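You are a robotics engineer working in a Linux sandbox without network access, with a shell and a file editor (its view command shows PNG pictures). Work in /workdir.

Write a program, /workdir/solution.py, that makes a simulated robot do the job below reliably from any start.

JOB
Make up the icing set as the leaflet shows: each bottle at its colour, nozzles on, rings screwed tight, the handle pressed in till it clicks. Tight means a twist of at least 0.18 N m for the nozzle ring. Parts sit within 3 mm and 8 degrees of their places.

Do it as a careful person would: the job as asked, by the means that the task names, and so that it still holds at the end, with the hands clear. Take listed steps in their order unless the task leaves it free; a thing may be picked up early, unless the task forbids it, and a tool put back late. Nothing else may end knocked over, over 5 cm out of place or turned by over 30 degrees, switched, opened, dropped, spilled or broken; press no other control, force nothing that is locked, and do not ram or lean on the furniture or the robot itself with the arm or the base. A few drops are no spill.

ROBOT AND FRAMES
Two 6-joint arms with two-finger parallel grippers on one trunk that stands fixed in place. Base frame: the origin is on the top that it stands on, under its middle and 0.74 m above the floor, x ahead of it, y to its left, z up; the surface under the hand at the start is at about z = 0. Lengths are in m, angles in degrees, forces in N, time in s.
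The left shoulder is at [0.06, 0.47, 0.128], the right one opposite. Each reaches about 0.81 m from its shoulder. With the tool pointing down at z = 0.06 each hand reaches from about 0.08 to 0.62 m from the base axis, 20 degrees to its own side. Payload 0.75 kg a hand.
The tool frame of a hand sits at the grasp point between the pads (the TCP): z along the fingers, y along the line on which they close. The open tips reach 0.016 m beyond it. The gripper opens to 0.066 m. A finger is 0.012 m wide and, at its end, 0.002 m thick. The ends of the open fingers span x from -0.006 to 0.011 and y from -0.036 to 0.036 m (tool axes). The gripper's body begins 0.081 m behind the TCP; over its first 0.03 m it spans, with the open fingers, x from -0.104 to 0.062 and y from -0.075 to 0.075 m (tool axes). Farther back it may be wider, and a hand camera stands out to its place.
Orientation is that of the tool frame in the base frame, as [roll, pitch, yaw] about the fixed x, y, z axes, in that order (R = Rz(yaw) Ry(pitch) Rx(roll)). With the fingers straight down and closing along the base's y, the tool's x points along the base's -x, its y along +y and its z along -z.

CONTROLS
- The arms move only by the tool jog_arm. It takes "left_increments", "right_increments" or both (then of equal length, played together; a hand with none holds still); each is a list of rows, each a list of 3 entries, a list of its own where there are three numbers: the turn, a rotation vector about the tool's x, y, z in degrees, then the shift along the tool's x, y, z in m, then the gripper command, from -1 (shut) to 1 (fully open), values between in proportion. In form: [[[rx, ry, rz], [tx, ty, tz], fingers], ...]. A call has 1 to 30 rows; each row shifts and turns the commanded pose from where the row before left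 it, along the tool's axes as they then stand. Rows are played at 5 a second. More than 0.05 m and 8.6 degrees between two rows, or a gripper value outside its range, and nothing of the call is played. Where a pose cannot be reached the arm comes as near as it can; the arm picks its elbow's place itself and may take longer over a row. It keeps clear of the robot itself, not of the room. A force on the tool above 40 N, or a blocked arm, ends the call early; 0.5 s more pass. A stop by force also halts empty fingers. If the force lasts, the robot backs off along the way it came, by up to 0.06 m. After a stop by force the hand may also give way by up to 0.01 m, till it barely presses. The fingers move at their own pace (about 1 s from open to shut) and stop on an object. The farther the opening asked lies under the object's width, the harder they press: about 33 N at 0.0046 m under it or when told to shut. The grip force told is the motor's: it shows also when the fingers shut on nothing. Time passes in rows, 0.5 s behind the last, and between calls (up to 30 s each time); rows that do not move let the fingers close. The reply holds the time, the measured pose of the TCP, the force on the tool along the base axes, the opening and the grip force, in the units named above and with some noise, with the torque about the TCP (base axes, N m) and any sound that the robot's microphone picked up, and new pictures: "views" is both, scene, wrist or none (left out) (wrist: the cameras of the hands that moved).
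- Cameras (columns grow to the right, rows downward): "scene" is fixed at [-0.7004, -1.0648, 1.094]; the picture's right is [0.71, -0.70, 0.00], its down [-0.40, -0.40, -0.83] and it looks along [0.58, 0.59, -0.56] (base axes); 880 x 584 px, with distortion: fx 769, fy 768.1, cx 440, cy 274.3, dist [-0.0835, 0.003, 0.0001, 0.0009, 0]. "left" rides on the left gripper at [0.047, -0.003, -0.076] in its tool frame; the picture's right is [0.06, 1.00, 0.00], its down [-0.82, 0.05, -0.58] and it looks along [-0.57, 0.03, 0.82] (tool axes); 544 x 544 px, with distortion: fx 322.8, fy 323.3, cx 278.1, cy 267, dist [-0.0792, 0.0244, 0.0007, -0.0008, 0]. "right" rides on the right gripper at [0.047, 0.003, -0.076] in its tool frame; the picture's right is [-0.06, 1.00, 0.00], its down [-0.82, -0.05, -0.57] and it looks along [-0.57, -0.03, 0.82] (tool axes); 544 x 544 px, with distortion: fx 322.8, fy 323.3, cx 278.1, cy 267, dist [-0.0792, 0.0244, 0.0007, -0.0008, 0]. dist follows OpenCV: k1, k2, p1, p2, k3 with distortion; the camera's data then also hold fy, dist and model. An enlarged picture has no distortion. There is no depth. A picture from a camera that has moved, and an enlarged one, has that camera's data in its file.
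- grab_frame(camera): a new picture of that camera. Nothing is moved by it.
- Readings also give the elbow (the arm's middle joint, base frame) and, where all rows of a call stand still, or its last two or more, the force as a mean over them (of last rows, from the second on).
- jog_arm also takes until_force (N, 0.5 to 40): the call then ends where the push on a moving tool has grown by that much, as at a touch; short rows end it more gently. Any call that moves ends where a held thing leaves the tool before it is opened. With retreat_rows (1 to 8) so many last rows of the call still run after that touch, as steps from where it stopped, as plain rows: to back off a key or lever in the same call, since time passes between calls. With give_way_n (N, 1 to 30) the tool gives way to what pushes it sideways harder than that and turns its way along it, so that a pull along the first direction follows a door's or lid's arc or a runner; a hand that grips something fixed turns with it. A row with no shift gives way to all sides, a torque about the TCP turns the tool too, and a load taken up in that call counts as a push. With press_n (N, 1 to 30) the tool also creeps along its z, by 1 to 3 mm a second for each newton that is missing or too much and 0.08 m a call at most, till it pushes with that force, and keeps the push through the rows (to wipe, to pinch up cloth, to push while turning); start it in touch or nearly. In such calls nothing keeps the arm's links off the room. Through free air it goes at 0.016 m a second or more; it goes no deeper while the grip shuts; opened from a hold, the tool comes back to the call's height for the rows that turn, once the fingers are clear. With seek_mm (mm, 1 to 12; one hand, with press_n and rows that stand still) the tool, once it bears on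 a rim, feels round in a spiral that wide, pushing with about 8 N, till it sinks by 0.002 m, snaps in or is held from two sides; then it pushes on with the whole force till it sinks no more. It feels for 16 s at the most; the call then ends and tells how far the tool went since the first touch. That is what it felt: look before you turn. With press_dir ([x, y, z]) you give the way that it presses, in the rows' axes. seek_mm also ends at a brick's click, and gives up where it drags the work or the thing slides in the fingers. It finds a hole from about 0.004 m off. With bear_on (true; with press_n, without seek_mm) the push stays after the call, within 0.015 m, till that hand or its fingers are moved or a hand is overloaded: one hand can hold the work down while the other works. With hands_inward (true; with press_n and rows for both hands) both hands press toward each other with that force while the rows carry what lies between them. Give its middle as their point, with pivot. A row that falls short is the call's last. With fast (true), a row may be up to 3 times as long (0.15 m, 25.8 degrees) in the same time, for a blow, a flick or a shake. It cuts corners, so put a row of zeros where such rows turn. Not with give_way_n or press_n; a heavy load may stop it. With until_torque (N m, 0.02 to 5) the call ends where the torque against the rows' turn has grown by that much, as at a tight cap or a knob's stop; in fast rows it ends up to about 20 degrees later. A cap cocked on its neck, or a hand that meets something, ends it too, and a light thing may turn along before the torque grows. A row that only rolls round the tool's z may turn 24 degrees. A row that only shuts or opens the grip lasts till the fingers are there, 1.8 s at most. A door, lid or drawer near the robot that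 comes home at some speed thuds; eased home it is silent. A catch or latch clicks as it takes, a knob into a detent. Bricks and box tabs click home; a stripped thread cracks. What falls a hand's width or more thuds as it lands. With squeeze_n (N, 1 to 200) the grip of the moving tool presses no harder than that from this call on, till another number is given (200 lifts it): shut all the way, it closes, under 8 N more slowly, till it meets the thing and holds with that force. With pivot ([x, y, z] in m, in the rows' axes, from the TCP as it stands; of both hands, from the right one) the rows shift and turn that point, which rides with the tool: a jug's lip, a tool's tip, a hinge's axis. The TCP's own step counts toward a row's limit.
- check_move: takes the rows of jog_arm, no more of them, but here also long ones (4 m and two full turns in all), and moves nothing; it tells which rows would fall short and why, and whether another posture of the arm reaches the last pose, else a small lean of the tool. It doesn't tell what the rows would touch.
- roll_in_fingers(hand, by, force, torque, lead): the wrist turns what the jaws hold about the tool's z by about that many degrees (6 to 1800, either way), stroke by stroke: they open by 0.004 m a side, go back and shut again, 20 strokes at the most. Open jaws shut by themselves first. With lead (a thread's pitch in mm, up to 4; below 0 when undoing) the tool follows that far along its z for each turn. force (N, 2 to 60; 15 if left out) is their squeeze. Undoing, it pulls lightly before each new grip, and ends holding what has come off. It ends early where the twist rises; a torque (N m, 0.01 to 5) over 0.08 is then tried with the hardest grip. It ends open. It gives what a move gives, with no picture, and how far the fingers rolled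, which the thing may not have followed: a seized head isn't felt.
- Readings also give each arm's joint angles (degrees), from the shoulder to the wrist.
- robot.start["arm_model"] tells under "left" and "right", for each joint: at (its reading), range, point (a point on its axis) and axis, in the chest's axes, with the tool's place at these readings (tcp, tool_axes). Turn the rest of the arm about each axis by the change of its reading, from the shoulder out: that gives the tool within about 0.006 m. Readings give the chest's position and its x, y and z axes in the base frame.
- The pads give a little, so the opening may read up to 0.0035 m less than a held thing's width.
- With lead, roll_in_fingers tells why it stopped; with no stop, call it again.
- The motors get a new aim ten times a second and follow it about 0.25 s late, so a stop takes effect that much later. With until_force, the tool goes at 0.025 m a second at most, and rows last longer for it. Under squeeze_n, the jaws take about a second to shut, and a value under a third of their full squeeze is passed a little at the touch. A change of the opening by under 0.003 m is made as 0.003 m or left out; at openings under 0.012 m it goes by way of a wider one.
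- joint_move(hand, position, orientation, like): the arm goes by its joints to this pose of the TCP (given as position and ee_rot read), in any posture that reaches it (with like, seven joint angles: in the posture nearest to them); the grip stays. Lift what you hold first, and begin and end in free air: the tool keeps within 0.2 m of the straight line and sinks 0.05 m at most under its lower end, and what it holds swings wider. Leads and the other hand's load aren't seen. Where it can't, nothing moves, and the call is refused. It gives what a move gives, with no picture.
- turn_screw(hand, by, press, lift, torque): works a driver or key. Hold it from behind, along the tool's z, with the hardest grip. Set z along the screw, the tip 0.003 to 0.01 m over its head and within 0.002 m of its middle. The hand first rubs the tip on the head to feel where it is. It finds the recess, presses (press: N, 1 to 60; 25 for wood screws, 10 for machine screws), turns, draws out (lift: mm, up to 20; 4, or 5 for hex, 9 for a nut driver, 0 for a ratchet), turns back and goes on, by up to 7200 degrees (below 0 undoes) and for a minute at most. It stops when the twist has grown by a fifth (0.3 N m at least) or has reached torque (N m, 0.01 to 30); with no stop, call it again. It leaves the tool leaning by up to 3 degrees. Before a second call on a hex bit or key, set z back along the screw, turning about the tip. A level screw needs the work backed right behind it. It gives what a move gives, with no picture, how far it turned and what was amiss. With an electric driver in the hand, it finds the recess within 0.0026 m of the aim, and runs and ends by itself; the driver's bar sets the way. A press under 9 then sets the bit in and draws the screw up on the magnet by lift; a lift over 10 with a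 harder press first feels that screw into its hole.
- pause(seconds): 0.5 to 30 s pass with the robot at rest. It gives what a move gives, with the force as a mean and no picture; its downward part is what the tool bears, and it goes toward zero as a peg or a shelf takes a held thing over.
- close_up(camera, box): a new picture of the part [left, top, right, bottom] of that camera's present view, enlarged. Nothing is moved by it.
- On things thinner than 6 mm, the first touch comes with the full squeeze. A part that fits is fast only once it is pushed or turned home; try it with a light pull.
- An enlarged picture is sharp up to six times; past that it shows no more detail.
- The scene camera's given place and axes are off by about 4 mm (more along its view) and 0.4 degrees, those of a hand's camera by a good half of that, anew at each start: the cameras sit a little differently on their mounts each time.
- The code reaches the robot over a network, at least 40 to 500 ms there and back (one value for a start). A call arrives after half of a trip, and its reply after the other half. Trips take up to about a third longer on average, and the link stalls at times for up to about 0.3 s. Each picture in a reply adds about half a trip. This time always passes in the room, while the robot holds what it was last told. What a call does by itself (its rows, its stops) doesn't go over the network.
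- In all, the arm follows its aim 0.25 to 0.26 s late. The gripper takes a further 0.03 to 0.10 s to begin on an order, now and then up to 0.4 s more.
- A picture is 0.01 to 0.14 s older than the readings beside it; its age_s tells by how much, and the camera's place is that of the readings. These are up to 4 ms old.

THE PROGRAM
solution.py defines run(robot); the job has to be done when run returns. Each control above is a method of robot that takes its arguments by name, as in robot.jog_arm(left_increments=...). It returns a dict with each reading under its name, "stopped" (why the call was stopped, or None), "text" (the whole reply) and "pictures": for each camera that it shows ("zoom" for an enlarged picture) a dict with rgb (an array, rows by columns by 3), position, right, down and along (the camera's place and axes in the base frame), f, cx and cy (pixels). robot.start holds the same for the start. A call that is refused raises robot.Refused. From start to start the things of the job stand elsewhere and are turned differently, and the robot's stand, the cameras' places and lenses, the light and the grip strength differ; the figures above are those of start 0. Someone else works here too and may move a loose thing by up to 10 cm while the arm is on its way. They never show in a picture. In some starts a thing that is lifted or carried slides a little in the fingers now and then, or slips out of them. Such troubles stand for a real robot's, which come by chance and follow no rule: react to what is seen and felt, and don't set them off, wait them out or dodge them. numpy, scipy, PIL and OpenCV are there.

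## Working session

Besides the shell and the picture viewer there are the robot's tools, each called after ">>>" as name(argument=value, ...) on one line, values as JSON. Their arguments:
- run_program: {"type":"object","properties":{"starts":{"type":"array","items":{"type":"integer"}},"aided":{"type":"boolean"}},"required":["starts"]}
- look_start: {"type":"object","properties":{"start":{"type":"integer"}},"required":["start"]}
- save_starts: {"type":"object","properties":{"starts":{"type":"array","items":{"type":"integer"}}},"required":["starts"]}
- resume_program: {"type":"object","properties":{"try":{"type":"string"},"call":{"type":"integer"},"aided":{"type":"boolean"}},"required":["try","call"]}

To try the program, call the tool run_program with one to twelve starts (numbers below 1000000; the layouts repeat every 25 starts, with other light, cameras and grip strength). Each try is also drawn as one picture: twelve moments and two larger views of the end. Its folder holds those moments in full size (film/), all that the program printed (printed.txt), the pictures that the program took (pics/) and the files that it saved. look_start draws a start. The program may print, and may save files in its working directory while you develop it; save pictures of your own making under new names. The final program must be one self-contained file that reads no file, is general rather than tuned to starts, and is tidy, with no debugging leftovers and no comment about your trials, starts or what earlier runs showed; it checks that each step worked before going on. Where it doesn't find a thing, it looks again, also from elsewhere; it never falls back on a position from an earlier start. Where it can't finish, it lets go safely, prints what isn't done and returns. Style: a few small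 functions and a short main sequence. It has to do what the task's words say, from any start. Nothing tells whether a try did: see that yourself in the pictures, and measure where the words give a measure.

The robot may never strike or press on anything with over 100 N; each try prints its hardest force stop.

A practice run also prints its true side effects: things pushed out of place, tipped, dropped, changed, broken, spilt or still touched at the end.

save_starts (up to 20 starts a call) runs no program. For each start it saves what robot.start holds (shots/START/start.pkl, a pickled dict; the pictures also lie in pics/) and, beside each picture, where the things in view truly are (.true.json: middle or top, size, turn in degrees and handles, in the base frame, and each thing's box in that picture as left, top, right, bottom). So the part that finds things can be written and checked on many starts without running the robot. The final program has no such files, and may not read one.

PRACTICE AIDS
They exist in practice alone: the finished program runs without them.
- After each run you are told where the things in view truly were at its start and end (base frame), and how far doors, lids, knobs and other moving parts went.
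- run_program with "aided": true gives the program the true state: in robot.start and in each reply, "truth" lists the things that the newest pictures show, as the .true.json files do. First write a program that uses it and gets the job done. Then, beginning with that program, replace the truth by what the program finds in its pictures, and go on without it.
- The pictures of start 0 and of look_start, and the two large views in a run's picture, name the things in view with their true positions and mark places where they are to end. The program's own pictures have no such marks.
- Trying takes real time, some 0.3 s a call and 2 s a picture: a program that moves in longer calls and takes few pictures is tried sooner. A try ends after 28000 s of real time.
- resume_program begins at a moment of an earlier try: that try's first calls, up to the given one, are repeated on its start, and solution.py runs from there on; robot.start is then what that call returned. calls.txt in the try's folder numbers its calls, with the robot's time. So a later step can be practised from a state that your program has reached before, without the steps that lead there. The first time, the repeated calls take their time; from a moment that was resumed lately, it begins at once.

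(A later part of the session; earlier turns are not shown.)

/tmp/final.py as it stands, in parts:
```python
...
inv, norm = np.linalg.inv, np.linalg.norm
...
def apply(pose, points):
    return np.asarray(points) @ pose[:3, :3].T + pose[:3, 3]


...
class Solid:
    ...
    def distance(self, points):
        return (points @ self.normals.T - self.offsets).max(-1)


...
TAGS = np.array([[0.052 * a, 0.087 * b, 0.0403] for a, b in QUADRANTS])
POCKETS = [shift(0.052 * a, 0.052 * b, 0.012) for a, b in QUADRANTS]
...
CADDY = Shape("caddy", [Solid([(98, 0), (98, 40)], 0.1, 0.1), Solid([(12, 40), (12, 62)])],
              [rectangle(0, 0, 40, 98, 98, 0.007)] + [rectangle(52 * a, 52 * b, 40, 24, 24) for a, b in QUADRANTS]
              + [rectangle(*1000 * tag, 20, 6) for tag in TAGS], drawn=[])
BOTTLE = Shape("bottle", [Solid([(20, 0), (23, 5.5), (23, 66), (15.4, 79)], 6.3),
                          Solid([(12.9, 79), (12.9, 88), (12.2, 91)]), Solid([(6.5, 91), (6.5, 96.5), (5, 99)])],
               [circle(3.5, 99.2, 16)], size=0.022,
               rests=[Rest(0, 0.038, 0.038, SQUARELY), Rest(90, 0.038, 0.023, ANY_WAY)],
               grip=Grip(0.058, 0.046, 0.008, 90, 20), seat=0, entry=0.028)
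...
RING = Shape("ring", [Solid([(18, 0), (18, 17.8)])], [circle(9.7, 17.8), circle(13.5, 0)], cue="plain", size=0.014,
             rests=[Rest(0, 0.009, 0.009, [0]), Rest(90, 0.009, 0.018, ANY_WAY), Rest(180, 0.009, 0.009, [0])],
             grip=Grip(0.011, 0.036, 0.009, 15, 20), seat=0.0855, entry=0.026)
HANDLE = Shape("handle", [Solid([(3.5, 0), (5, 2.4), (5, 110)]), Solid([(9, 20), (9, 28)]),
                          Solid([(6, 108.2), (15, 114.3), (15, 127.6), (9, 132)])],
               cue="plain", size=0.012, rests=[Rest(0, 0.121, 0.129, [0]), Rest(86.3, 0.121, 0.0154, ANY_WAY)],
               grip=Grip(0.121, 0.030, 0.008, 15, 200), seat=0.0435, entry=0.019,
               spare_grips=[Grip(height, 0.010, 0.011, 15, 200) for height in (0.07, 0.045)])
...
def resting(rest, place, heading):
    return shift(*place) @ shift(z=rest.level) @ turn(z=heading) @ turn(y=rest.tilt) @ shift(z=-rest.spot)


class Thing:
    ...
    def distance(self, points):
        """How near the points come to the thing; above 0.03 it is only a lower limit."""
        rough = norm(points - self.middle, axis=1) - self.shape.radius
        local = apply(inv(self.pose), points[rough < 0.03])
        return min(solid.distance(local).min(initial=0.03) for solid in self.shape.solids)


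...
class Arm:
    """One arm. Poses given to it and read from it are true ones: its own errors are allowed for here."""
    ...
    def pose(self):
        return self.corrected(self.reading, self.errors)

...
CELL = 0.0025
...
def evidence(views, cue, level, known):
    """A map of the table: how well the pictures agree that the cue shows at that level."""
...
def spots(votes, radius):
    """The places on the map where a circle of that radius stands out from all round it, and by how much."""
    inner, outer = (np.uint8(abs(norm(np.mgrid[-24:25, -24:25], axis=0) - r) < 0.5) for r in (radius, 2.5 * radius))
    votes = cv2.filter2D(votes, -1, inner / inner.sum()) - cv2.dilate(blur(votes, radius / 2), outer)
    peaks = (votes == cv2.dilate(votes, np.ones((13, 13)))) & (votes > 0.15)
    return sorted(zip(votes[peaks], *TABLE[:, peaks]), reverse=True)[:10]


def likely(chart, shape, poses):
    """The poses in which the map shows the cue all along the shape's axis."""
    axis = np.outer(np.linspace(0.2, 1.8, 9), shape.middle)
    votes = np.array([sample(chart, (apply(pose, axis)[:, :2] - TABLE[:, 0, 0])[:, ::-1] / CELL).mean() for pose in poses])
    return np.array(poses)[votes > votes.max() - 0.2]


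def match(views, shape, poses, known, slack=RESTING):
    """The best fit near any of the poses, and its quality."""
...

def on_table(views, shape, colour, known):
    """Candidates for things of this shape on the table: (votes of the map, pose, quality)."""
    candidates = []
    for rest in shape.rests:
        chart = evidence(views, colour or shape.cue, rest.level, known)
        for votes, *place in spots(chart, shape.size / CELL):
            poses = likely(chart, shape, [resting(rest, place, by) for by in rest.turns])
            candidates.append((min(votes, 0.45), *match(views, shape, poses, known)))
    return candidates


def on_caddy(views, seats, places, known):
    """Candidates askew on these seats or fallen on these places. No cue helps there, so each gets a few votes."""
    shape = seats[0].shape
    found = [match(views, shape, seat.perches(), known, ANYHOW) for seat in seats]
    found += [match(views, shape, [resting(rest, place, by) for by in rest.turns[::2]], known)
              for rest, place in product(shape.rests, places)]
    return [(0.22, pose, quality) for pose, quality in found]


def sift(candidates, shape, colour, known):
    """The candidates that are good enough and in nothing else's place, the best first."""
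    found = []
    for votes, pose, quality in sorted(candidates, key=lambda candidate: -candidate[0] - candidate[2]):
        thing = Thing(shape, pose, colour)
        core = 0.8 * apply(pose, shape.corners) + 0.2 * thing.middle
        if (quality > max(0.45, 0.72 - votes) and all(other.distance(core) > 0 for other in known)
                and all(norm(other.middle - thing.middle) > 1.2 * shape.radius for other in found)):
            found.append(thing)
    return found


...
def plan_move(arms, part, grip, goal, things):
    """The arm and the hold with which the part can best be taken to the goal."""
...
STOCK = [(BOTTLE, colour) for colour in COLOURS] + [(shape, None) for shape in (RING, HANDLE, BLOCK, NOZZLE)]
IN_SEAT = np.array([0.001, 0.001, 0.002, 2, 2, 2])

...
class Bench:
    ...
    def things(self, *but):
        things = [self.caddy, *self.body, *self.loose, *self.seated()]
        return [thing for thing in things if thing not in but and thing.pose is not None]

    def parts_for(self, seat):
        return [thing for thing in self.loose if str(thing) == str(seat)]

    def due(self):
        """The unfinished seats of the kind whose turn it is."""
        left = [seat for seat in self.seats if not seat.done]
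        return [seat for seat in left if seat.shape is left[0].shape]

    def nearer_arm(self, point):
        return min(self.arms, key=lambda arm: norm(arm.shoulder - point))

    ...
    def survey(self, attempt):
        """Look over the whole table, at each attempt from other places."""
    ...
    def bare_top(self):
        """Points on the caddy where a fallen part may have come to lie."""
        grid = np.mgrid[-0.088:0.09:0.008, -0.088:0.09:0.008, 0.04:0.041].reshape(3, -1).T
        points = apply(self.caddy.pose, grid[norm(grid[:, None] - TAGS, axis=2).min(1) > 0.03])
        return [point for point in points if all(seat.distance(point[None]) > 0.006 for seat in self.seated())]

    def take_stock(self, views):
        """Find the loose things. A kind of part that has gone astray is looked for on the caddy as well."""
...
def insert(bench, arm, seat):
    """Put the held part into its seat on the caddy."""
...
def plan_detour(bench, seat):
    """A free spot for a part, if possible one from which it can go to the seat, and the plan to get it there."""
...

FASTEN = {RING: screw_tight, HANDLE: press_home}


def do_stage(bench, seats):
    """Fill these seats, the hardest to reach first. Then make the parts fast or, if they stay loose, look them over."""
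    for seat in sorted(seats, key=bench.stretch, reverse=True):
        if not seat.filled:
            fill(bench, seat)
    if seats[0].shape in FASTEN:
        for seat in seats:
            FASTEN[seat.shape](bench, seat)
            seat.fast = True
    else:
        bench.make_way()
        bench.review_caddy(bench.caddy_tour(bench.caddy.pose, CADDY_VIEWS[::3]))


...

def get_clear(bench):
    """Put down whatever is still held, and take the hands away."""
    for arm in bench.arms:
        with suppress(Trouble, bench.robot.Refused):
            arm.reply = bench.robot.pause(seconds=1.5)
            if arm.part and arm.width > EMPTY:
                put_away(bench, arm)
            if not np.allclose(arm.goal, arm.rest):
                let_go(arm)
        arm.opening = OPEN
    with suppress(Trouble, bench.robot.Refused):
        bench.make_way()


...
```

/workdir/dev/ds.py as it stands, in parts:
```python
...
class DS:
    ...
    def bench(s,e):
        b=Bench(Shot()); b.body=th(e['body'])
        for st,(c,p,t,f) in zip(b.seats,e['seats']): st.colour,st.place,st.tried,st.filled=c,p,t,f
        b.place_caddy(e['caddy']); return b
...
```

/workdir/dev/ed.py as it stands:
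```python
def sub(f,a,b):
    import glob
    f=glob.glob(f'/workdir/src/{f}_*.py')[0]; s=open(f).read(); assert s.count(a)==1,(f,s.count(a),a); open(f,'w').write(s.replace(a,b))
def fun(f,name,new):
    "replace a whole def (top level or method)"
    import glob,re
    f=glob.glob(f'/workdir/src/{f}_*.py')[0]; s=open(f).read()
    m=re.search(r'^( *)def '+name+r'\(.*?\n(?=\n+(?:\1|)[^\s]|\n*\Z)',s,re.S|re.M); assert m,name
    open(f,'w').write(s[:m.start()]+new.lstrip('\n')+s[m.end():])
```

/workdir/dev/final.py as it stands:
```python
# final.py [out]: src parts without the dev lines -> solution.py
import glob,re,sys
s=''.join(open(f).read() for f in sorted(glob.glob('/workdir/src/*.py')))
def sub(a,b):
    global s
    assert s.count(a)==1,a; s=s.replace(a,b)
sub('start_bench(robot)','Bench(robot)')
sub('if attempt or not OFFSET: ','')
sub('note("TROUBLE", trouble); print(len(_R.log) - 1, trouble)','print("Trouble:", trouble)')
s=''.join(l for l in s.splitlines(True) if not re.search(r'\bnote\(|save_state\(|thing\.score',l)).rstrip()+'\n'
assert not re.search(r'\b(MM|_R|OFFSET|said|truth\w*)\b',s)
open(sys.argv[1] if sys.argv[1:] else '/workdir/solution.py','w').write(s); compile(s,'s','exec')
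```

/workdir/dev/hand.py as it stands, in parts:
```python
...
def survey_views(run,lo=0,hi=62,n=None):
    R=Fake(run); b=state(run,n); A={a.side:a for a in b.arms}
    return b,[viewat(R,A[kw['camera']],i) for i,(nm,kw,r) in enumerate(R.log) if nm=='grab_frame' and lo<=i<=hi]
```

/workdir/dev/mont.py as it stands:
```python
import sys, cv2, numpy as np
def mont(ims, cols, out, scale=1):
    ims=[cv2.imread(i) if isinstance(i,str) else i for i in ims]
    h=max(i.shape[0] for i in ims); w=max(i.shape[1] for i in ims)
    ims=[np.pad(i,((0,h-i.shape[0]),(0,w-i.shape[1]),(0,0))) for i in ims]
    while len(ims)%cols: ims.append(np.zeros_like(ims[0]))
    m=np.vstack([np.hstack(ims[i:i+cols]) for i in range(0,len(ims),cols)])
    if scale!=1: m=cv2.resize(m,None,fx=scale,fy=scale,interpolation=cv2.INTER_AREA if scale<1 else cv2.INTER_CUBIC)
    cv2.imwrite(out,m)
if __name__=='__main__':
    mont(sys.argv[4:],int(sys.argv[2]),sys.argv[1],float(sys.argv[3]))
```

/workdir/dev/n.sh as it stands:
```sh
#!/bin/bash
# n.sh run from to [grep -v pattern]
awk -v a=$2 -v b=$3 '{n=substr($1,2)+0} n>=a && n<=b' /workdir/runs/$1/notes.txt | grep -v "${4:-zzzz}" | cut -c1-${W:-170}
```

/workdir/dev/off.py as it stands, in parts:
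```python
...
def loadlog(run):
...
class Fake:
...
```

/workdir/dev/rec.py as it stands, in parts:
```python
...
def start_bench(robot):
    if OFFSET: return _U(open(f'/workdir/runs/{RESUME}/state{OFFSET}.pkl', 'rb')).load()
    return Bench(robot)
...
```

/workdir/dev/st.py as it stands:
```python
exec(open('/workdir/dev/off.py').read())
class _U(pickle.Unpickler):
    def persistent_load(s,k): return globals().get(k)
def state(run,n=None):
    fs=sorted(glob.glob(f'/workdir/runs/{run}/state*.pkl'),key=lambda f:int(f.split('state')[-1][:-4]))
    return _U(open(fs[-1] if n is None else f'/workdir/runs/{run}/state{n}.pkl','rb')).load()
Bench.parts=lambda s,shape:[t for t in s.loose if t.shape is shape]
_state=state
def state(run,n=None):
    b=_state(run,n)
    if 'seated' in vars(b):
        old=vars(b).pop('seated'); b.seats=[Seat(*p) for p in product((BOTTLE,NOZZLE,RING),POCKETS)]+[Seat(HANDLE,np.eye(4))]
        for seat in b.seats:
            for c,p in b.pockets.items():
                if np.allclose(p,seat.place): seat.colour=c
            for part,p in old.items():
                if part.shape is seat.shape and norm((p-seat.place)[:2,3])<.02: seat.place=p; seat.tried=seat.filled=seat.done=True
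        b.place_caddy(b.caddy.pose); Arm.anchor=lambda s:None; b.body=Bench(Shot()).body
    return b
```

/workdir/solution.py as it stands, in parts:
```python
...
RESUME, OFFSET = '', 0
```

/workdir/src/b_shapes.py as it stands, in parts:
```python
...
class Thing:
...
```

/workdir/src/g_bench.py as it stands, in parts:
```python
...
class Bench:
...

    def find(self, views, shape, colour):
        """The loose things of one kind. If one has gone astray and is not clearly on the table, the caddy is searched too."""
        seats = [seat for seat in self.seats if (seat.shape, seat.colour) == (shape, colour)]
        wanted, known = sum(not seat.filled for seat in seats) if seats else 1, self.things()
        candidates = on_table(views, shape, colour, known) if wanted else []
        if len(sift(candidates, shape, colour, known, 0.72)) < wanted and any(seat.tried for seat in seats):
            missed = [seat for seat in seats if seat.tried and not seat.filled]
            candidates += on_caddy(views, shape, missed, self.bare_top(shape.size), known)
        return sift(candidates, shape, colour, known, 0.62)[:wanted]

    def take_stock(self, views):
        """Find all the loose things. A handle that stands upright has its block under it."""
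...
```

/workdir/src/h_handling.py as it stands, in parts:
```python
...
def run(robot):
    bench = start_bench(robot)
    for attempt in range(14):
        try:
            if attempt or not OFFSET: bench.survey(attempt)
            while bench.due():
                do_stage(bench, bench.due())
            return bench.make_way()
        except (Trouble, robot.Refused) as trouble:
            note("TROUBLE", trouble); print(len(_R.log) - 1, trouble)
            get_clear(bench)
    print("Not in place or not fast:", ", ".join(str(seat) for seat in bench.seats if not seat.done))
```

```bash
cd /workdir; for a in "319 117 226" "318 117 265"; do set -- $a; W=900 dev/n.sh 034_start$1 $2 $3 'find [rhn]\|find block\|travel\|SURVEY\|STATE\|lower\|carry' | sed "s/\.0,/,/g; s/\.0]/]/g; s/, ('\(ring\|nozzle\|handle\|block\)[^)]*)//g; s/('leaflet[^)]*), //; s/true-est.*//" | cut -c1-200 | awk '/settle/{s=$0; next} /TROUBLE/{print s} /in hand/{next} {print}'; echo; done; W=900 dev/n.sh 034_start306 554 850 'find [rhb]\|travel\|SURVEY\|STATE\|lower\|carry\|seat' | sed "s/\.0,/,/g; s/\.0]/]/g; s/, ('\(ring\|handle\|block\)[^)]*)//g; s/('leaflet[^)]*)//; s/true-est.*//" | cut -c1-150; cat dev/show.py
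```

```text
[117] DROPAT bottle [-48.6 -19.5 159.9]

[118] TROUBLE let go of the bottle
[166]   seat pink bottle 0.809 [ 0.1 -0.7  1.8  0.1  0.   0.3] 16
[166]   seat blue bottle 0.25 [ 0.1 -0.5  0.1  0.4  0.7 -3.6] 16
[170]   seat blue bottle 0.169 [-1.2  1.9  0.1  0.7  1.2 -0.2] 1
[174]   seat blue bottle 0.313 [-2.2  0.1 -1.7 -0.1  1.   0.7] 1
[174] find bottle 0.79+0.45
[174] find bottle 0.79+0.45
[174] find bottle 0.72+0.45
[174] find bottle 0.72+0.45
[174] find bottle
[174] find bottle
[174] STOCK [('yellow bottle', [369, 230, 51], 0), ('green bottle', [450, 263, 50], 0)]
[205] find bottle 0.74+0.45
[205] find bottle 0.74+0.45
[205] find bottle 0.77+0.45
[205] find bottle 0.77+0.45
[205] find bottle
[205] find bottle 0.47+0.15
[205] STOCK [('yellow bottle', [369, 230, 51], 0), ('green bottle', [449, 264, 51], 0), ('blue bottle', [406, 5, 64], 90)]
[208] TAKE yellow bottle left 10 0.00265
[212]  measure yellow bottle 0.874 [ 0.1  0.4  0.2  0.  -0.1 -0.5] 
[216]  width 44.6 17.1
[223]  caddy 0.8 37 [ 0.4 -0.2  0.  -0.  -0.   0.4]
[225]    settle 0 [ 4.1  5.4 -7.9] [0.6 0.6 0.7]
[225] TROUBLE something is in the left hand's way

[117] DROPAT bottle [-45.7   1.6 159. ]

[118] TROUBLE let go of the bottle
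[166]   seat pink bottle 0.832 [-0.2 -1.7  1.1  0.   0.  -0.6] 16
[166]   seat blue bottle 0.346 [-0.1 -1.  -0.5 -0.5 -0.8 -1.4] 16
[170]   seat blue bottle 0.453 [-1.6 -1.8  1.5 -0.8  0.9 -0.3] 1
[174]   seat blue bottle 0.329 [ 1.2 -1.  -1.2 -0.4 -1.6 -0.5] 1
[174] find bottle 0.78+0.45
[174] find bottle 0.78+0.45
[174] find bottle 0.76+0.45
[174] find bottle 0.76+0.45
[174] find bottle
[174] find bottle
[174] STOCK [('yellow bottle', [314, 271, 51], 0), ('green bottle', [416, 297, 50], 0)]
[205] find bottle 0.80+0.45
[205] find bottle 0.80+0.45
[205] find bottle 0.77+0.45
[205] find bottle 0.77+0.45
[205] find bottle
[205] find bottle
[205] STOCK [('yellow bottle', [314, 271, 51], 0), ('green bottle', [416, 297, 51], 0)]
[207] TAKE yellow bottle left 0 0.0106
[211]  measure yellow bottle 0.855 [ 0.3 -0.5  0.7 -0.2  0.1  0.7] 
[214]  width 44.6 19.2
[227]  caddy 0.619 97 [ 0.2 -0.5  0.  -0.   0.  -0.4]
[241]  measure yellow bottle 0.862 [-0.1  0.7  2.2  0.  -0.1  0.4] 
[243] TAKE green bottle left 0 0.0108
[250]  measure green bottle 0.865 [ 0.8  0.3  0.3  0.2 -0.1  0.4] 
[253]  width 44.6 19.1
[263]  caddy 0.598 82 [ 0.1  0.4  0.  -0.  -0.   0.6]
[264]    settle 0.008 [ -7.2   8.9 -25.9] [ 3.6  1.8 -0.3]
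[264] TROUBLE something is in the left hand's way

[554] SAID time_s: 977.3 | heard: thud
[554] DROPAT nozzle [ 176.5 -104.5  168.7]
[555] TROUBLE let go of the nozzle
[629] find nozzle 0.72+0.30
[629] find nozzle 0.72+0.30
[629] STOCK [, ('nozzle', [169, -70, 7], 104)]
[630] TROUBLE there is no way to take the nozzle
[704] find nozzle
[704] find nozzle
[704] STOCK []
[735] find nozzle
[735] find nozzle 0.39+0.31
[735] STOCK [, ('nozzle', [166, -78, 16], 0)]
[738] TAKE nozzle left -10 0.00319
[743]  measure nozzle 0.467 [-0.8  0.5 -0.  -0.   0.1 -0.2] 
[743] TROUBLE the nozzle is not where it should be
[818] find nozzle
[818] find nozzle
[818] STOCK []
[849] find nozzle
[849] find nozzle
[849] STOCK []
[850] TROUBLE a nozzle is not to be seen
# show.py run cols scale call...
exec(open('/workdir/dev/off.py').read())
log=loadlog(sys.argv[1]); ims=[]
for c in sys.argv[4:]:
    for p in log[int(c)][2]['pictures'].values():
        im=cv2.imread(p['file']); cv2.putText(im,c,(5,535),0,.7,(255,255,255),2); ims.append(im)
mont(ims,int(sys.argv[2]),'/tmp/m.png',float(sys.argv[3]))
```

```bash
cd /workdir && python3 - <<'EOF'
exec(open('/workdir/dev/off.py').read())
ims=[]
for run,cs in (('034_start319',(170,174)),('034_start318',(170,174)),('034_start306',(743,))):
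    log=loadlog(run)
    for c in cs:
        for p in log[c][2]['pictures'].values(): ims.append(cv2.imread(p['file'])[:400,72:472])
ims.append(ims[0]*0)
cv2.imwrite('/tmp/m.png',np.vstack([np.hstack(ims[0::2]),np.hstack(ims[1::2])]))
EOF
```

```text
(no output)
```

View /tmp/m.png

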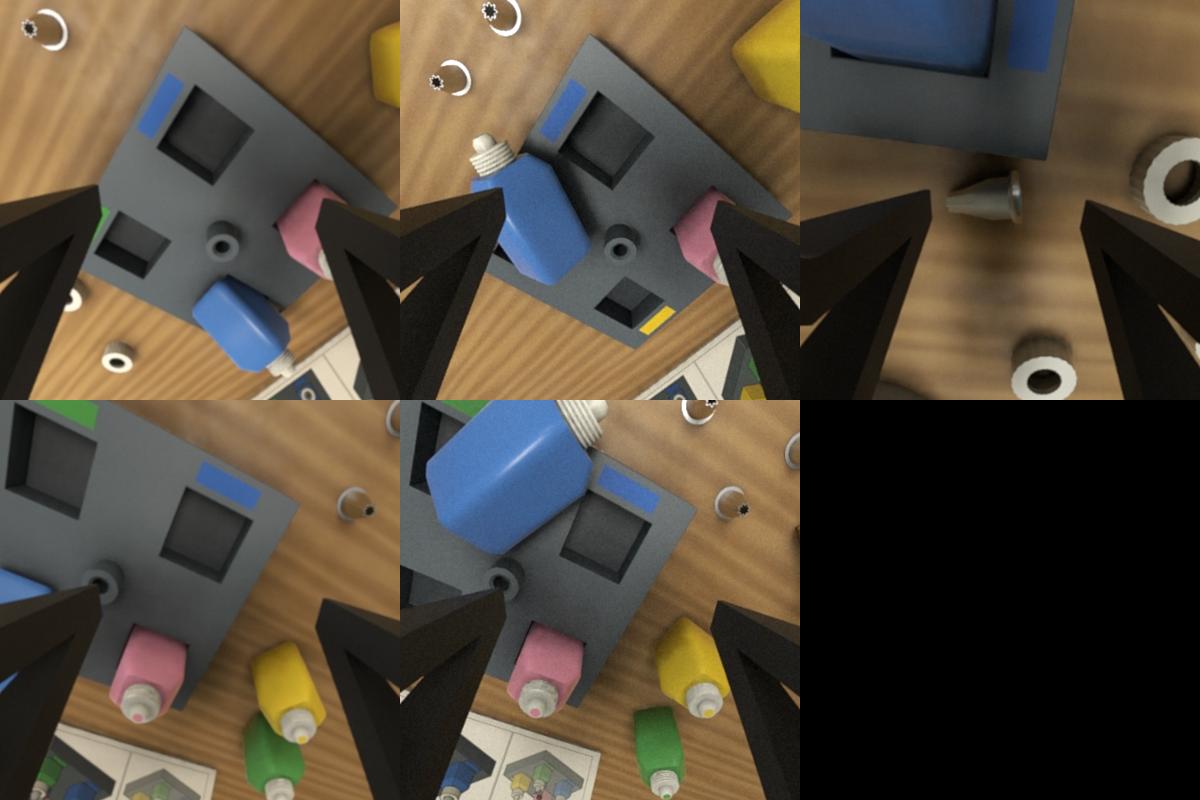

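```bash
cd /workdir && python3 - <<'EOF'
import sys; sys.path.insert(0,'/workdir/dev')
from ed import *
fun('e','on_table','''
def by_cue(views, shape, colour, known, floors):
    """Candidates for things of this shape that rest on one of the floors: (votes of the map, pose, quality)."""
    candidates = []
    for rest, floor in product(shape.rests, floors):
        chart = evidence(views, colour or shape.cue, floor + rest.level, known)
        for votes, x, y in spots(chart, shape.size / CELL):
            poses = likely(chart, shape, [resting(rest, (x, y, floor), by) for by in rest.turns])
            if len(poses):
                candidates.append((min(votes + shape.least_cue, 0.45), *match(views, shape, poses, known)))
    return candidates
''')
sub('e','def on_caddy(','def by_outline(')
fun('g','find','''
    def find(self, views, shape, colour):
        """The loose things of one kind. If one may have gone astray, the caddy is searched as well as the table."""
        seats = [seat for seat in self.seats if (seat.shape, seat.colour) == (shape, colour)]
        wanted, known = sum(not seat.filled for seat in seats) if seats else 1, self.things()
        tried = [seat for seat in seats if seat.tried]
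        candidates = by_cue(views, shape, colour, known, FLOORS if colour and tried else [0]) if wanted else []
        if tried and len(sift(candidates, shape, colour, known, 0.72)) < wanted:
            candidates += by_outline(views, shape, [seat for seat in tried if not seat.filled], self.bare_top(shape.size), known)
        return sift(candidates, shape, colour, known, 0.62)[:wanted]
''')
sub('g','''IN_SEAT = np''','''FLOORS = (0, POCKETS[0][2, 3], TAGS[0, 2])                             # the table, a pocket, the caddy's top
IN_SEAT = np''')
sub('e','''        core = 0.8 * apply(pose, shape.corners) + 0.2 * thing.middle
''','''        core = 0.8 * apply(pose, shape.corners) + 0.2 * thing.middle
        solid = [other for other in known if not (colour and other.shape is CADDY)]
''')
sub('e','all(other.distance(core) > 0 for other in known)','all(other.distance(core) > 0 for other in solid)')
sub('e','''"""The candidates that are good enough and in nothing else's place, the best first."""''','''"""The candidates that are good enough and in nothing else's place, the best first. Bottles may reach into the caddy."""''')
fun('g','parts_for','''
    def parts_for(self, seat):
        """The loose parts that suit the seat; only the one that is caught on it, if there is one."""
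        parts = [thing for thing in self.loose if str(thing) == str(seat)]
        return [part for part in parts if norm(part.middle - seat.middle) < 0.04] or parts
''')
fun('g','stretch','''
    def urgency(self, seat):
        """A seat whose part has gone astray comes first, then the one farthest from the arm on whose side its parts are."""
        arm = self.nearer_arm(sum(part.middle for part in self.parts_for(seat)))
        return seat.tried, norm(seat.middle - arm.shoulder)

    def progress(self):
        return sum(int(seat.filled) + int(seat.fast) for seat in self.seats)
''')
sub('h','key=bench.stretch','key=bench.urgency')
sub('h','Fill these seats, the hardest to reach first. Then','Fill these seats. Then')
sub('h','''    bench = start_bench(robot)
    for attempt in range(14):
        try:
            if attempt or not OFFSET: bench.survey(attempt)''','''    bench, setbacks = start_bench(robot), []
    while setbacks.count(bench.progress()) < PATIENCE:
        try:
            if setbacks or not OFFSET: bench.survey(len(setbacks))''')
sub('h','''            get_clear(bench)
    print(''','''            setbacks.append(bench.progress())
            get_clear(bench)
    print(''')
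sub('h','''FASTEN = {RING: screw_tight, HANDLE: press_home}
''','''FASTEN = {RING: screw_tight, HANDLE: press_home}
PATIENCE = 5                                                           # attempts at any one step
''')
s=open('/workdir/dev/final.py').read().replace('if attempt or not','if setbacks or not'); open('/workdir/dev/final.py','w').write(s)
EOF
grep -n "on_table\|on_caddy\|stretch(" src/*.py; cat > dev/f14.py <<'EOF'
exec(open('/workdir/dev/hand.py').read())
note=lambda*a:0
for run,lo,hi,st in (('034_start319',119,166,206),('034_start318',119,166,206),('033_start400',115,170,171),('033_start409',116,163,203)):
    b,V=survey_views(run,lo,hi,st); t0=time.process_time(); b.take_stock(V)
    print(run,round(time.process_time()-t0),[(str(t),t.score,(t.middle*1000).round().tolist(),round(float(t.pose[2,2]),1)) for t in b.loose if t.shape in(BOTTLE,HANDLE)])
    seat=max([s for s in b.due() if not s.filled],key=b.urgency); part=b.parts_for(seat)[0]; Arm.allows=lambda*a:True
    p=plan_move(b.arms,part,part.shape.grip,seat.pose,b.things(part)); print('  ',seat,p.merit,p.arm and p.arm.side,p.lean)
    if not p.arm: spot,p=plan_detour(b,seat); print('   detour',spot[:3,3]*1000,spot[2,2],p.merit,p.arm.side,p.lean)
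EOF
python3 dev/f14.py
```

```text
034_start319 48 [('yellow bottle', '0.79+0.45', [369.0, 230.0, 51.0], 1.0), ('green bottle', '0.72+0.45', [450.0, 263.0, 50.0], 1.0), ('handle', '0.58+0.45', [276.0, 483.0, 11.0], 0.1)]Traceback (most recent call last):
  File "/workdir/dev/f14.py", line 6, in <module>
    seat=max([s for s in b.due() if not s.filled],key=b.urgency); part=b.parts_for(seat)[0]; Arm.allows=lambda*a:True
                                                                       ~~~~~~~~~~~~~~~~~^^^
IndexError: list index out of range
```

```bash
cd /workdir && cat > dev/f15.py <<'EOF'
exec(open('/workdir/dev/hand.py').read())
note=lambda*a:0; ims=[]
for run,lo,hi,st in (('034_start319',119,166,206),('034_start318',119,166,206)):
    b,V=survey_views(run,lo,hi,st); b.loose=[t for t in b.loose if t.colour!='blue']; known=b.things()
    R=Fake(run); print([t for v in V for t in R.log[v.call][2].get('truth',[]) if 'blue' in t['name']][-1])
    for v,p,q in by_cue(V,BOTTLE,'blue',known,FLOORS):
        t=Thing(BOTTLE,p); core = 0.8 * apply(p, BOTTLE.corners) + 0.2 * t.middle
        print('%.2f+%.2f'%(q,v),t.middle*1000,p[:3,2],[str(k) for k in known if k.distance(core)<=0])
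    ims.append(np.hstack([evidence(V,'blue',z,known)[60:230,200:370] for z in(.023,.063)]))
cv2.imwrite('/tmp/m.png',np.hstack(ims)*255)
EOF
python3 dev/f15.py
```

```text
{'name': 'blue icing bottle', 'centre': [0.401, 0.008, 0.065], 'size': [0.046, 0.046, 0.098], 'yaw': 0.0, 'tilt': 55, 'foot_top_z': [0.018, 0.112]}
0.20+0.17 [447.1   2.8  49.5] [-0. -0.  1.] ['caddy']
0.17+0.17 [431.3   8.4  60.8] [0. 0. 1.] ['caddy']
0.20+0.16 [438.2  -4.8  61.3] [0. 0. 1.] ['caddy']
0.16+0.45 [395.4  12.7  89.2] [ 0. -0.  1.] []
0.14+0.28 [429.6  14.4  89.1] [-0.  0.  1.] []
0.23+0.17 [450.3  11.2  35.5] [-0.1 -1.   0. ] ['caddy']
0.24+0.27 [395.    4.   63.3] [-1.  -0.2 -0. ] []
0.15+0.17 [457.4  19.9  63.8] [-0.6  0.8  0. ] []
{'name': 'blue icing bottle', 'centre': [0.221, 0.105, 0.069], 'size': [0.046, 0.046, 0.098], 'yaw': -122.0, 'tilt': 90, 'foot_top_z': [0.037, 0.102]}
0.24+0.19 [188.5 123.4  49.2] [0. 0. 1.] ['caddy']
0.18+0.17 [202.5  99.5  49.2] [0. 0. 1.] ['caddy']
0.15+0.27 [188.8 122.1  61.3] [-0.  0.  1.] ['caddy']
0.22+0.26 [228.1 118.2  61.3] [ 0. -0.  1.] ['caddy']
0.20+0.40 [222.3 105.   90.2] [-0. -0.  1.] []
0.15+0.32 [196.8 102.3  89.8] [-0. -0.  1.] []
0.21+0.19 [186.5 101.2  35.2] [ 0.6  0.8 -0. ] ['caddy']
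0.29+0.15 [213.6  94.1  36. ] [-0.8  0.6  0. ] ['caddy']
0.24+0.34 [232.6  82.2  63.6] [ 0.6 -0.8  0. ] []
0.18+0.30 [197.4  88.3  63.6] [ 0.5 -0.8  0. ] [][ WARN:0@21.075] global loadsave.cpp:1063 imwrite_ Unsupported depth image for selected encoder is fallbacked to CV_8U.
```

View /tmp/m.png

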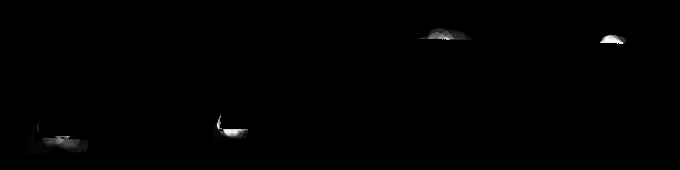

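```bash
cd /workdir && ls src dev | head -120 && wc -l src/*.py && cat src/e_*.py
```

```text
dev:
a1.py
a10.py
a2.py
a3.py
a4.py
a5.py
a6.py
a7.py
a8.py
a9.py
b1.py
b2.py
b3.py
base0.py
build.sh
c1.py
c2.py
c3.py
c4.py
c5.py
c6.py
c7.py
c8.py
c9.py
cal.pkl
cal2.pkl
cam.py
crop.py
d1.py
d2.py
d3.py
d4.py
d5.py
dry.py
ds.py
e1.py
e2.py
ed.py
f1.py
f10.py
f11.py
f12.py
f13.py
f14.py
f15.py
f2.py
f3.py
f4.py
f5.py
f6.py
f7.py
f8.py
f9.py
ff.py
fin.py
final.py
hand.py
hy.json
k2.py
k3.py
kin.py
kine.py
lag.py
lag2.py
lay.py
layouts.png
layouts.py
m.png
mont.py
moved.py
n.sh
off.py
rec.py
refine.py
replay.py
scr.py
sett.py
shape0.py
show.py
st.py
truth.json
truth.py
unpack.py
vis0.py
x_1.py
x_10.py
x_11.py
x_12.py
x_2.py
x_3.py
x_4.py
x_5.py
x_6.py
x_7.py
x_8.py
x_9.py
x_grip.py
x_survey.py

src:
a_geometry.py
b_shapes.py
c_view.py
d_arm.py
e_finding.py
f_planning.py
g_bench.py
h_handling.py
   79 src/a_geometry.py
  131 src/b_shapes.py
  134 src/c_view.py
  192 src/d_arm.py
  159 src/e_finding.py
  110 src/f_planning.py
  212 src/g_bench.py
  330 src/h_handling.py
 1347 total
# ---------------------------------------------------------------- finding things

CELL = 0.0025
TABLE = np.mgrid[-0.05:0.7:CELL, -0.65:0.65:CELL]
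ANYHOW = np.array([0.02, 0.02, 0.02, 4, 4, 4])
RESTING = np.array([0.01, 0.01, 0.0007, 0.3, 0.3, 5])


def tag_guesses(view):
    """Poses of the caddy that would explain two small patches of colour in the picture."""
    patches = []
    for colour in COLOURS:
        _, _, sizes, middles = cv2.connectedComponentsWithStats((view.cues[colour] > 127) * view.free)
        for area, ray in zip(sizes[1:, 4], view.rays(middles)[1:]):
            distance = (TAGS[0, 2] - view.pose[2, 3]) / ray[2]
            size = area * distance ** 2 * (ray @ view.pose[:3, 2]) ** 3 / -ray[2] / view.focal.prod()
            if 0 < distance < 0.6 and 3e-4 < size < 7e-4:
                patches.append(view.pose[:3, 3] + distance * ray)
    return [shift(*one) @ turn(z=bearing(other - one) - bearing(tag - TAGS[0])) @ shift(*-TAGS[0])
            for one in patches for other in patches for tag in TAGS[1:]
            if abs(norm(other - one) / norm(tag - TAGS[0]) - 1) < 0.12]


def find_caddy(views, seated):
    """The caddy's pose in the latest picture that shows it well."""
    for view in reversed(views):
        for guess in tag_guesses(view):
            others = [Thing(seat.shape, guess @ seat.place) for seat in seated]
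            pose, quality = fit([view], CADDY, guess, ANYHOW, others, reach=16)
            if quality > 0.8 and len(view.outline(CADDY, pose, others)[0]) > 150:
                return shift(*pose[:2, 3]) @ turn(z=bearing(pose[:, 0]))
    raise Trouble("the caddy is not to be seen")


def sight_caddy(views, guess):
    """Each picture that shows the caddy well, with a dozen points of the caddy and their pixels."""
    for view in views:
        pose = view.search(CADDY, [guess @ turn(z=by) for by in range(-9, 10, 3)], 56)
        pose, quality = fit([view], CADDY, pose, ANYHOW, reach=16)
        points, pixels, _ = view.outline(CADDY, pose)
        if quality > 0.8 and len(points) > 150:
            dozen = np.arange(12) * len(points) // 12
            yield view, points[dozen], pixels[dozen]


def calibrate(arms, views, guess):
    """The caddy's pose and the arms' errors that best explain the pictures, leaving out any that disagree."""
    sightings = list(sight_caddy(views, guess))

    def unpack(values):
        return (nudged(guess, [values[0] / 10, values[1] / 10, 0, 0, 0, 30 * values[2]]),
                dict(zip(arms, values[3:].reshape(2, 3, 6) * ERROR_SIZES)))

    def misses(values):
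        caddy, errors = unpack(values)
        return np.array([view.project(apply(caddy, points), view.arm.camera(view.reading, errors[view.arm])) - pixels
                         for view, points, pixels in sightings])

    while all(sum(view.arm is arm for view, _, _ in sightings) >= 5 for arm in arms):
        best = least_squares(lambda values: np.append(3 * misses(values), values), np.zeros(39), xtol=1e-4, ftol=1e-4).x
        worst = norm(misses(best), axis=-1).max(1)
        note("calibration", len(sightings), worst.max())
        if worst.max() < 1.2:
            return unpack(best)
        del sightings[worst.argmax()]
    raise Trouble("the pictures of the caddy do not agree")


def evidence(views, cue, level, known):
    """A map of the table: how well the pictures agree that the cue shows at that level."""
    points, votes, weights = np.dstack([*TABLE, np.full(TABLE.shape[1:], level)]), 0, 0.05
    for view in views:
        pixels = view.project(points)
        weight = sample(view.without(known), pixels) * unit(view.pose[:3, 3] - points)[..., 2] ** 6
        votes, weights = votes + weight * sample(view.cues[cue], pixels), weights + weight
    return np.float32(votes / weights / 255)


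def clearest(views, shape, pose, known):
    """The views that show most of the shape, and from above."""
    return sorted(views, key=lambda view: len(view.outline(shape, pose, known)[0])
                  * unit(apply(pose, shape.middle) - view.pose[:3, 3])[2] ** 3)[:3]


def find_leaflet(views, known):
    """The leaflet's foot is a pale edge with bare table before it and at both its ends."""
    pale = evidence(views, "plain", 0.003, known) - evidence(views, "wood", 0.003, known)
    foot = np.zeros((185, 185), np.float32)
    foot[85:100] = -1
    foot[92:100, 8:-8] = 1
    turns = range(-40, 41, 2)
    scores = np.array([cv2.filter2D(pale, -1, cv2.warpAffine(foot, cv2.getRotationMatrix2D((92, 92), by, 1), foot.shape))
                       for by in turns])
    index, row, column = np.unravel_index(scores.argmax(), scores.shape)
    guess = shift(*TABLE[:, row, column]) @ turn(z=turns[index]) @ shift(LEAFLET.corners[:, 0].max())
    return fit(views, LEAFLET, guess, RESTING, known)


def spots(votes, radius):
    """The places on the map where a circle of that radius stands out from all round it, and by how much."""
    inner, outer = (np.uint8(abs(norm(np.mgrid[-24:25, -24:25], axis=0) - r) < 0.5) for r in (radius, 2.5 * radius))
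    votes = cv2.filter2D(votes, -1, inner / inner.sum()) - cv2.dilate(blur(votes, radius / 2), outer)
    peaks = (votes == cv2.dilate(votes, np.ones((13, 13)))) & (votes > 0.15)
    return sorted(zip(votes[peaks], *TABLE[:, peaks]), reverse=True)[:10]


def likely(chart, shape, poses):
    """The poses in which the map shows the cue all along the shape's axis."""
    axis = np.outer(np.linspace(0.2, 1.8, 9), shape.middle)
    votes = np.array([sample(chart, (apply(pose, axis)[:, :2] - TABLE[:, 0, 0])[:, ::-1] / CELL).mean() for pose in poses])
    return np.array(poses)[votes >= max(votes.max() - 0.2, shape.least_cue)]


def match(views, shape, poses, known, slack=RESTING, tries=4):
    """The best fit near any of the poses, and the share of its outline that follows edges."""
    views, fits = clearest(views, shape, poses[len(poses) // 2], known), []
    for group in np.array_split(poses, min(len(poses), tries)):
        guess = views[0].search(shape, group, 2 * round(400 * shape.size), known)
        pose, _ = fit(views, shape, guess, slack, known, reach=4)
        hits = np.concatenate([view.follows(shape, pose, known) for view in views])
        fits.append((pose, hits.sum() / max(len(hits), 40)))
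    return max(fits, key=lambda found: found[1])


def by_cue(views, shape, colour, known, floors):
    """Candidates for things of this shape that rest on one of the floors: (votes of the map, pose, quality)."""
    candidates = []
    for rest, floor in product(shape.rests, floors):
        chart = evidence(views, colour or shape.cue, floor + rest.level, known)
        for votes, x, y in spots(chart, shape.size / CELL):
            poses = likely(chart, shape, [resting(rest, (x, y, floor), by) for by in rest.turns])
            if len(poses):
                candidates.append((min(votes + shape.least_cue, 0.45), *match(views, shape, poses, known)))
    return candidates


def by_outline(views, shape, seats, places, known):
    """Candidates askew on these seats or fallen on these places. No cue helps there, so each gets a few votes."""
    found = [match(views, shape, seat.perches(), known, ANYHOW) for seat in seats]
    found += [match(views, shape, [resting(rest, place, by) for by in rest.turns[::2]], known, tries=2)
              for rest, place in product(shape.rests, places)]
    return [(0.15, pose, quality) for pose, quality in found]


def sift(candidates, shape, colour, known, enough):
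    """The candidates that are good enough and in nothing else's place, the best first. Bottles may reach into the caddy."""
    found = []
    for votes, pose, quality in sorted(candidates, key=lambda candidate: -candidate[0] - candidate[2]):
        thing = Thing(shape, pose, colour)
        thing.score = "%.2f+%.2f" % (quality, votes)
        core = 0.8 * apply(pose, shape.corners) + 0.2 * thing.middle
        solid = [other for other in known if not (colour and other.shape is CADDY)]
        if (quality > max(0.34, enough - votes) and all(other.distance(core) > 0 for other in solid)
                and all(norm(other.middle - thing.middle) > 1.2 * shape.radius for other in found)):
            found.append(thing)
    if candidates: note("find", shape.name, *[t.score for t in found[:6]])
    return found
```

```bash
cd /workdir && cat dev/f14.py; echo ------; cat dev/f15.py; echo ------; cat dev/final.py; echo -----; cat dev/build.sh; echo ----; cat dev/x_12.py; echo ----; cat dev/ed.py
```

```text
exec(open('/workdir/dev/hand.py').read())
note=lambda*a:0
for run,lo,hi,st in (('034_start319',119,166,206),('034_start318',119,166,206),('033_start400',115,170,171),('033_start409',116,163,203)):
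    b,V=survey_views(run,lo,hi,st); t0=time.process_time(); b.take_stock(V)
    print(run,round(time.process_time()-t0),[(str(t),t.score,(t.middle*1000).round().tolist(),round(float(t.pose[2,2]),1)) for t in b.loose if t.shape in(BOTTLE,HANDLE)])
    seat=max([s for s in b.due() if not s.filled],key=b.urgency); part=b.parts_for(seat)[0]; Arm.allows=lambda*a:True
    p=plan_move(b.arms,part,part.shape.grip,seat.pose,b.things(part)); print('  ',seat,p.merit,p.arm and p.arm.side,p.lean)
    if not p.arm: spot,p=plan_detour(b,seat); print('   detour',spot[:3,3]*1000,spot[2,2],p.merit,p.arm.side,p.lean)
------
exec(open('/workdir/dev/hand.py').read())
note=lambda*a:0; ims=[]
for run,lo,hi,st in (('034_start319',119,166,206),('034_start318',119,166,206)):
    b,V=survey_views(run,lo,hi,st); b.loose=[t for t in b.loose if t.colour!='blue']; known=b.things()
    R=Fake(run); print([t for v in V for t in R.log[v.call][2].get('truth',[]) if 'blue' in t['name']][-1])
    for v,p,q in by_cue(V,BOTTLE,'blue',known,FLOORS):
        t=Thing(BOTTLE,p); core = 0.8 * apply(p, BOTTLE.corners) + 0.2 * t.middle
        print('%.2f+%.2f'%(q,v),t.middle*1000,p[:3,2],[str(k) for k in known if k.distance(core)<=0])
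    ims.append(np.hstack([evidence(V,'blue',z,known)[60:230,200:370] for z in(.023,.063)]))
cv2.imwrite('/tmp/m.png',np.hstack(ims)*255)
------
# final.py [out]: src parts without the dev lines -> solution.py
import glob,re,sys
s=''.join(open(f).read() for f in sorted(glob.glob('/workdir/src/*.py')))
def sub(a,b):
    global s
    assert s.count(a)==1,a; s=s.replace(a,b)
sub('start_bench(robot)','Bench(robot)')
sub('if setbacks or not OFFSET: ','')
sub('note("TROUBLE", trouble); print(len(_R.log) - 1, trouble)','print("Trouble:", trouble)')
s=''.join(l for l in s.splitlines(True) if not re.search(r'\bnote\(|save_state\(|thing\.score',l)).rstrip()+'\n'
assert not re.search(r'\b(MM|_R|OFFSET|said|truth\w*)\b',s)
open(sys.argv[1] if sys.argv[1:] else '/workdir/solution.py','w').write(s); compile(s,'s','exec')
-----
#!/bin/bash
# build.sh [try call]: src parts + recorder -> solution.py  (try, call: resume from that saved state)
cd /workdir; cat src/*.py $X dev/rec.py > solution.py; echo "RESUME, OFFSET = '$1', ${2:-0}" >> solution.py; python3 -m py_compile solution.py
----


# fault injection: let go of some parts on the way; rings are not screwed
_travel, _count, _plan = travel, Counter(), {}
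FASTEN[RING] = lambda bench, ring: None
def travel(arm, target, things):
    if not _plan:
        rng = _plan['rng'] = np.random.default_rng(int(arm.robot.start["pictures"]["left"]["f"] * 1e3))
        _plan.update(nozzle=rng.choice(5, 2, replace=False), ring=rng.choice(4, 1), bottle=rng.choice(8, 1), handle=rng.choice(2, 1))
    if arm.part:
        name = arm.part.shape.name; _count[name] += 1
        if _count[name] - 1 in _plan[name]:
            got = []; arm.play = got.extend; _travel(arm, target, things); del arm.play
            arm.play(got[:max(int(len(got) * _plan['rng'].uniform(0, .85)), 1)], 0.06)
            note("DROPAT", name, apply(inv(things[0].pose), arm.pose[:3, 3]) * 1000)
            arm.grip(0)
            raise Stopped("let go of the " + name)
    return _travel(arm, target, things)
----
def sub(f,a,b):
    import glob
    f=glob.glob(f'/workdir/src/{f}_*.py')[0]; s=open(f).read(); assert s.count(a)==1,(f,s.count(a),a); open(f,'w').write(s.replace(a,b))
def fun(f,name,new):
    "replace a whole def (top level or method)"
    import glob,re
    f=glob.glob(f'/workdir/src/{f}_*.py')[0]; s=open(f).read()
    m=re.search(r'^( *)def '+name+r'\(.*?\n(?=\n+(?:\1|)[^\s]|\n*\Z)',s,re.S|re.M); assert m,name
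    open(f,'w').write(s[:m.start()]+new.lstrip('\n')+s[m.end():])
```

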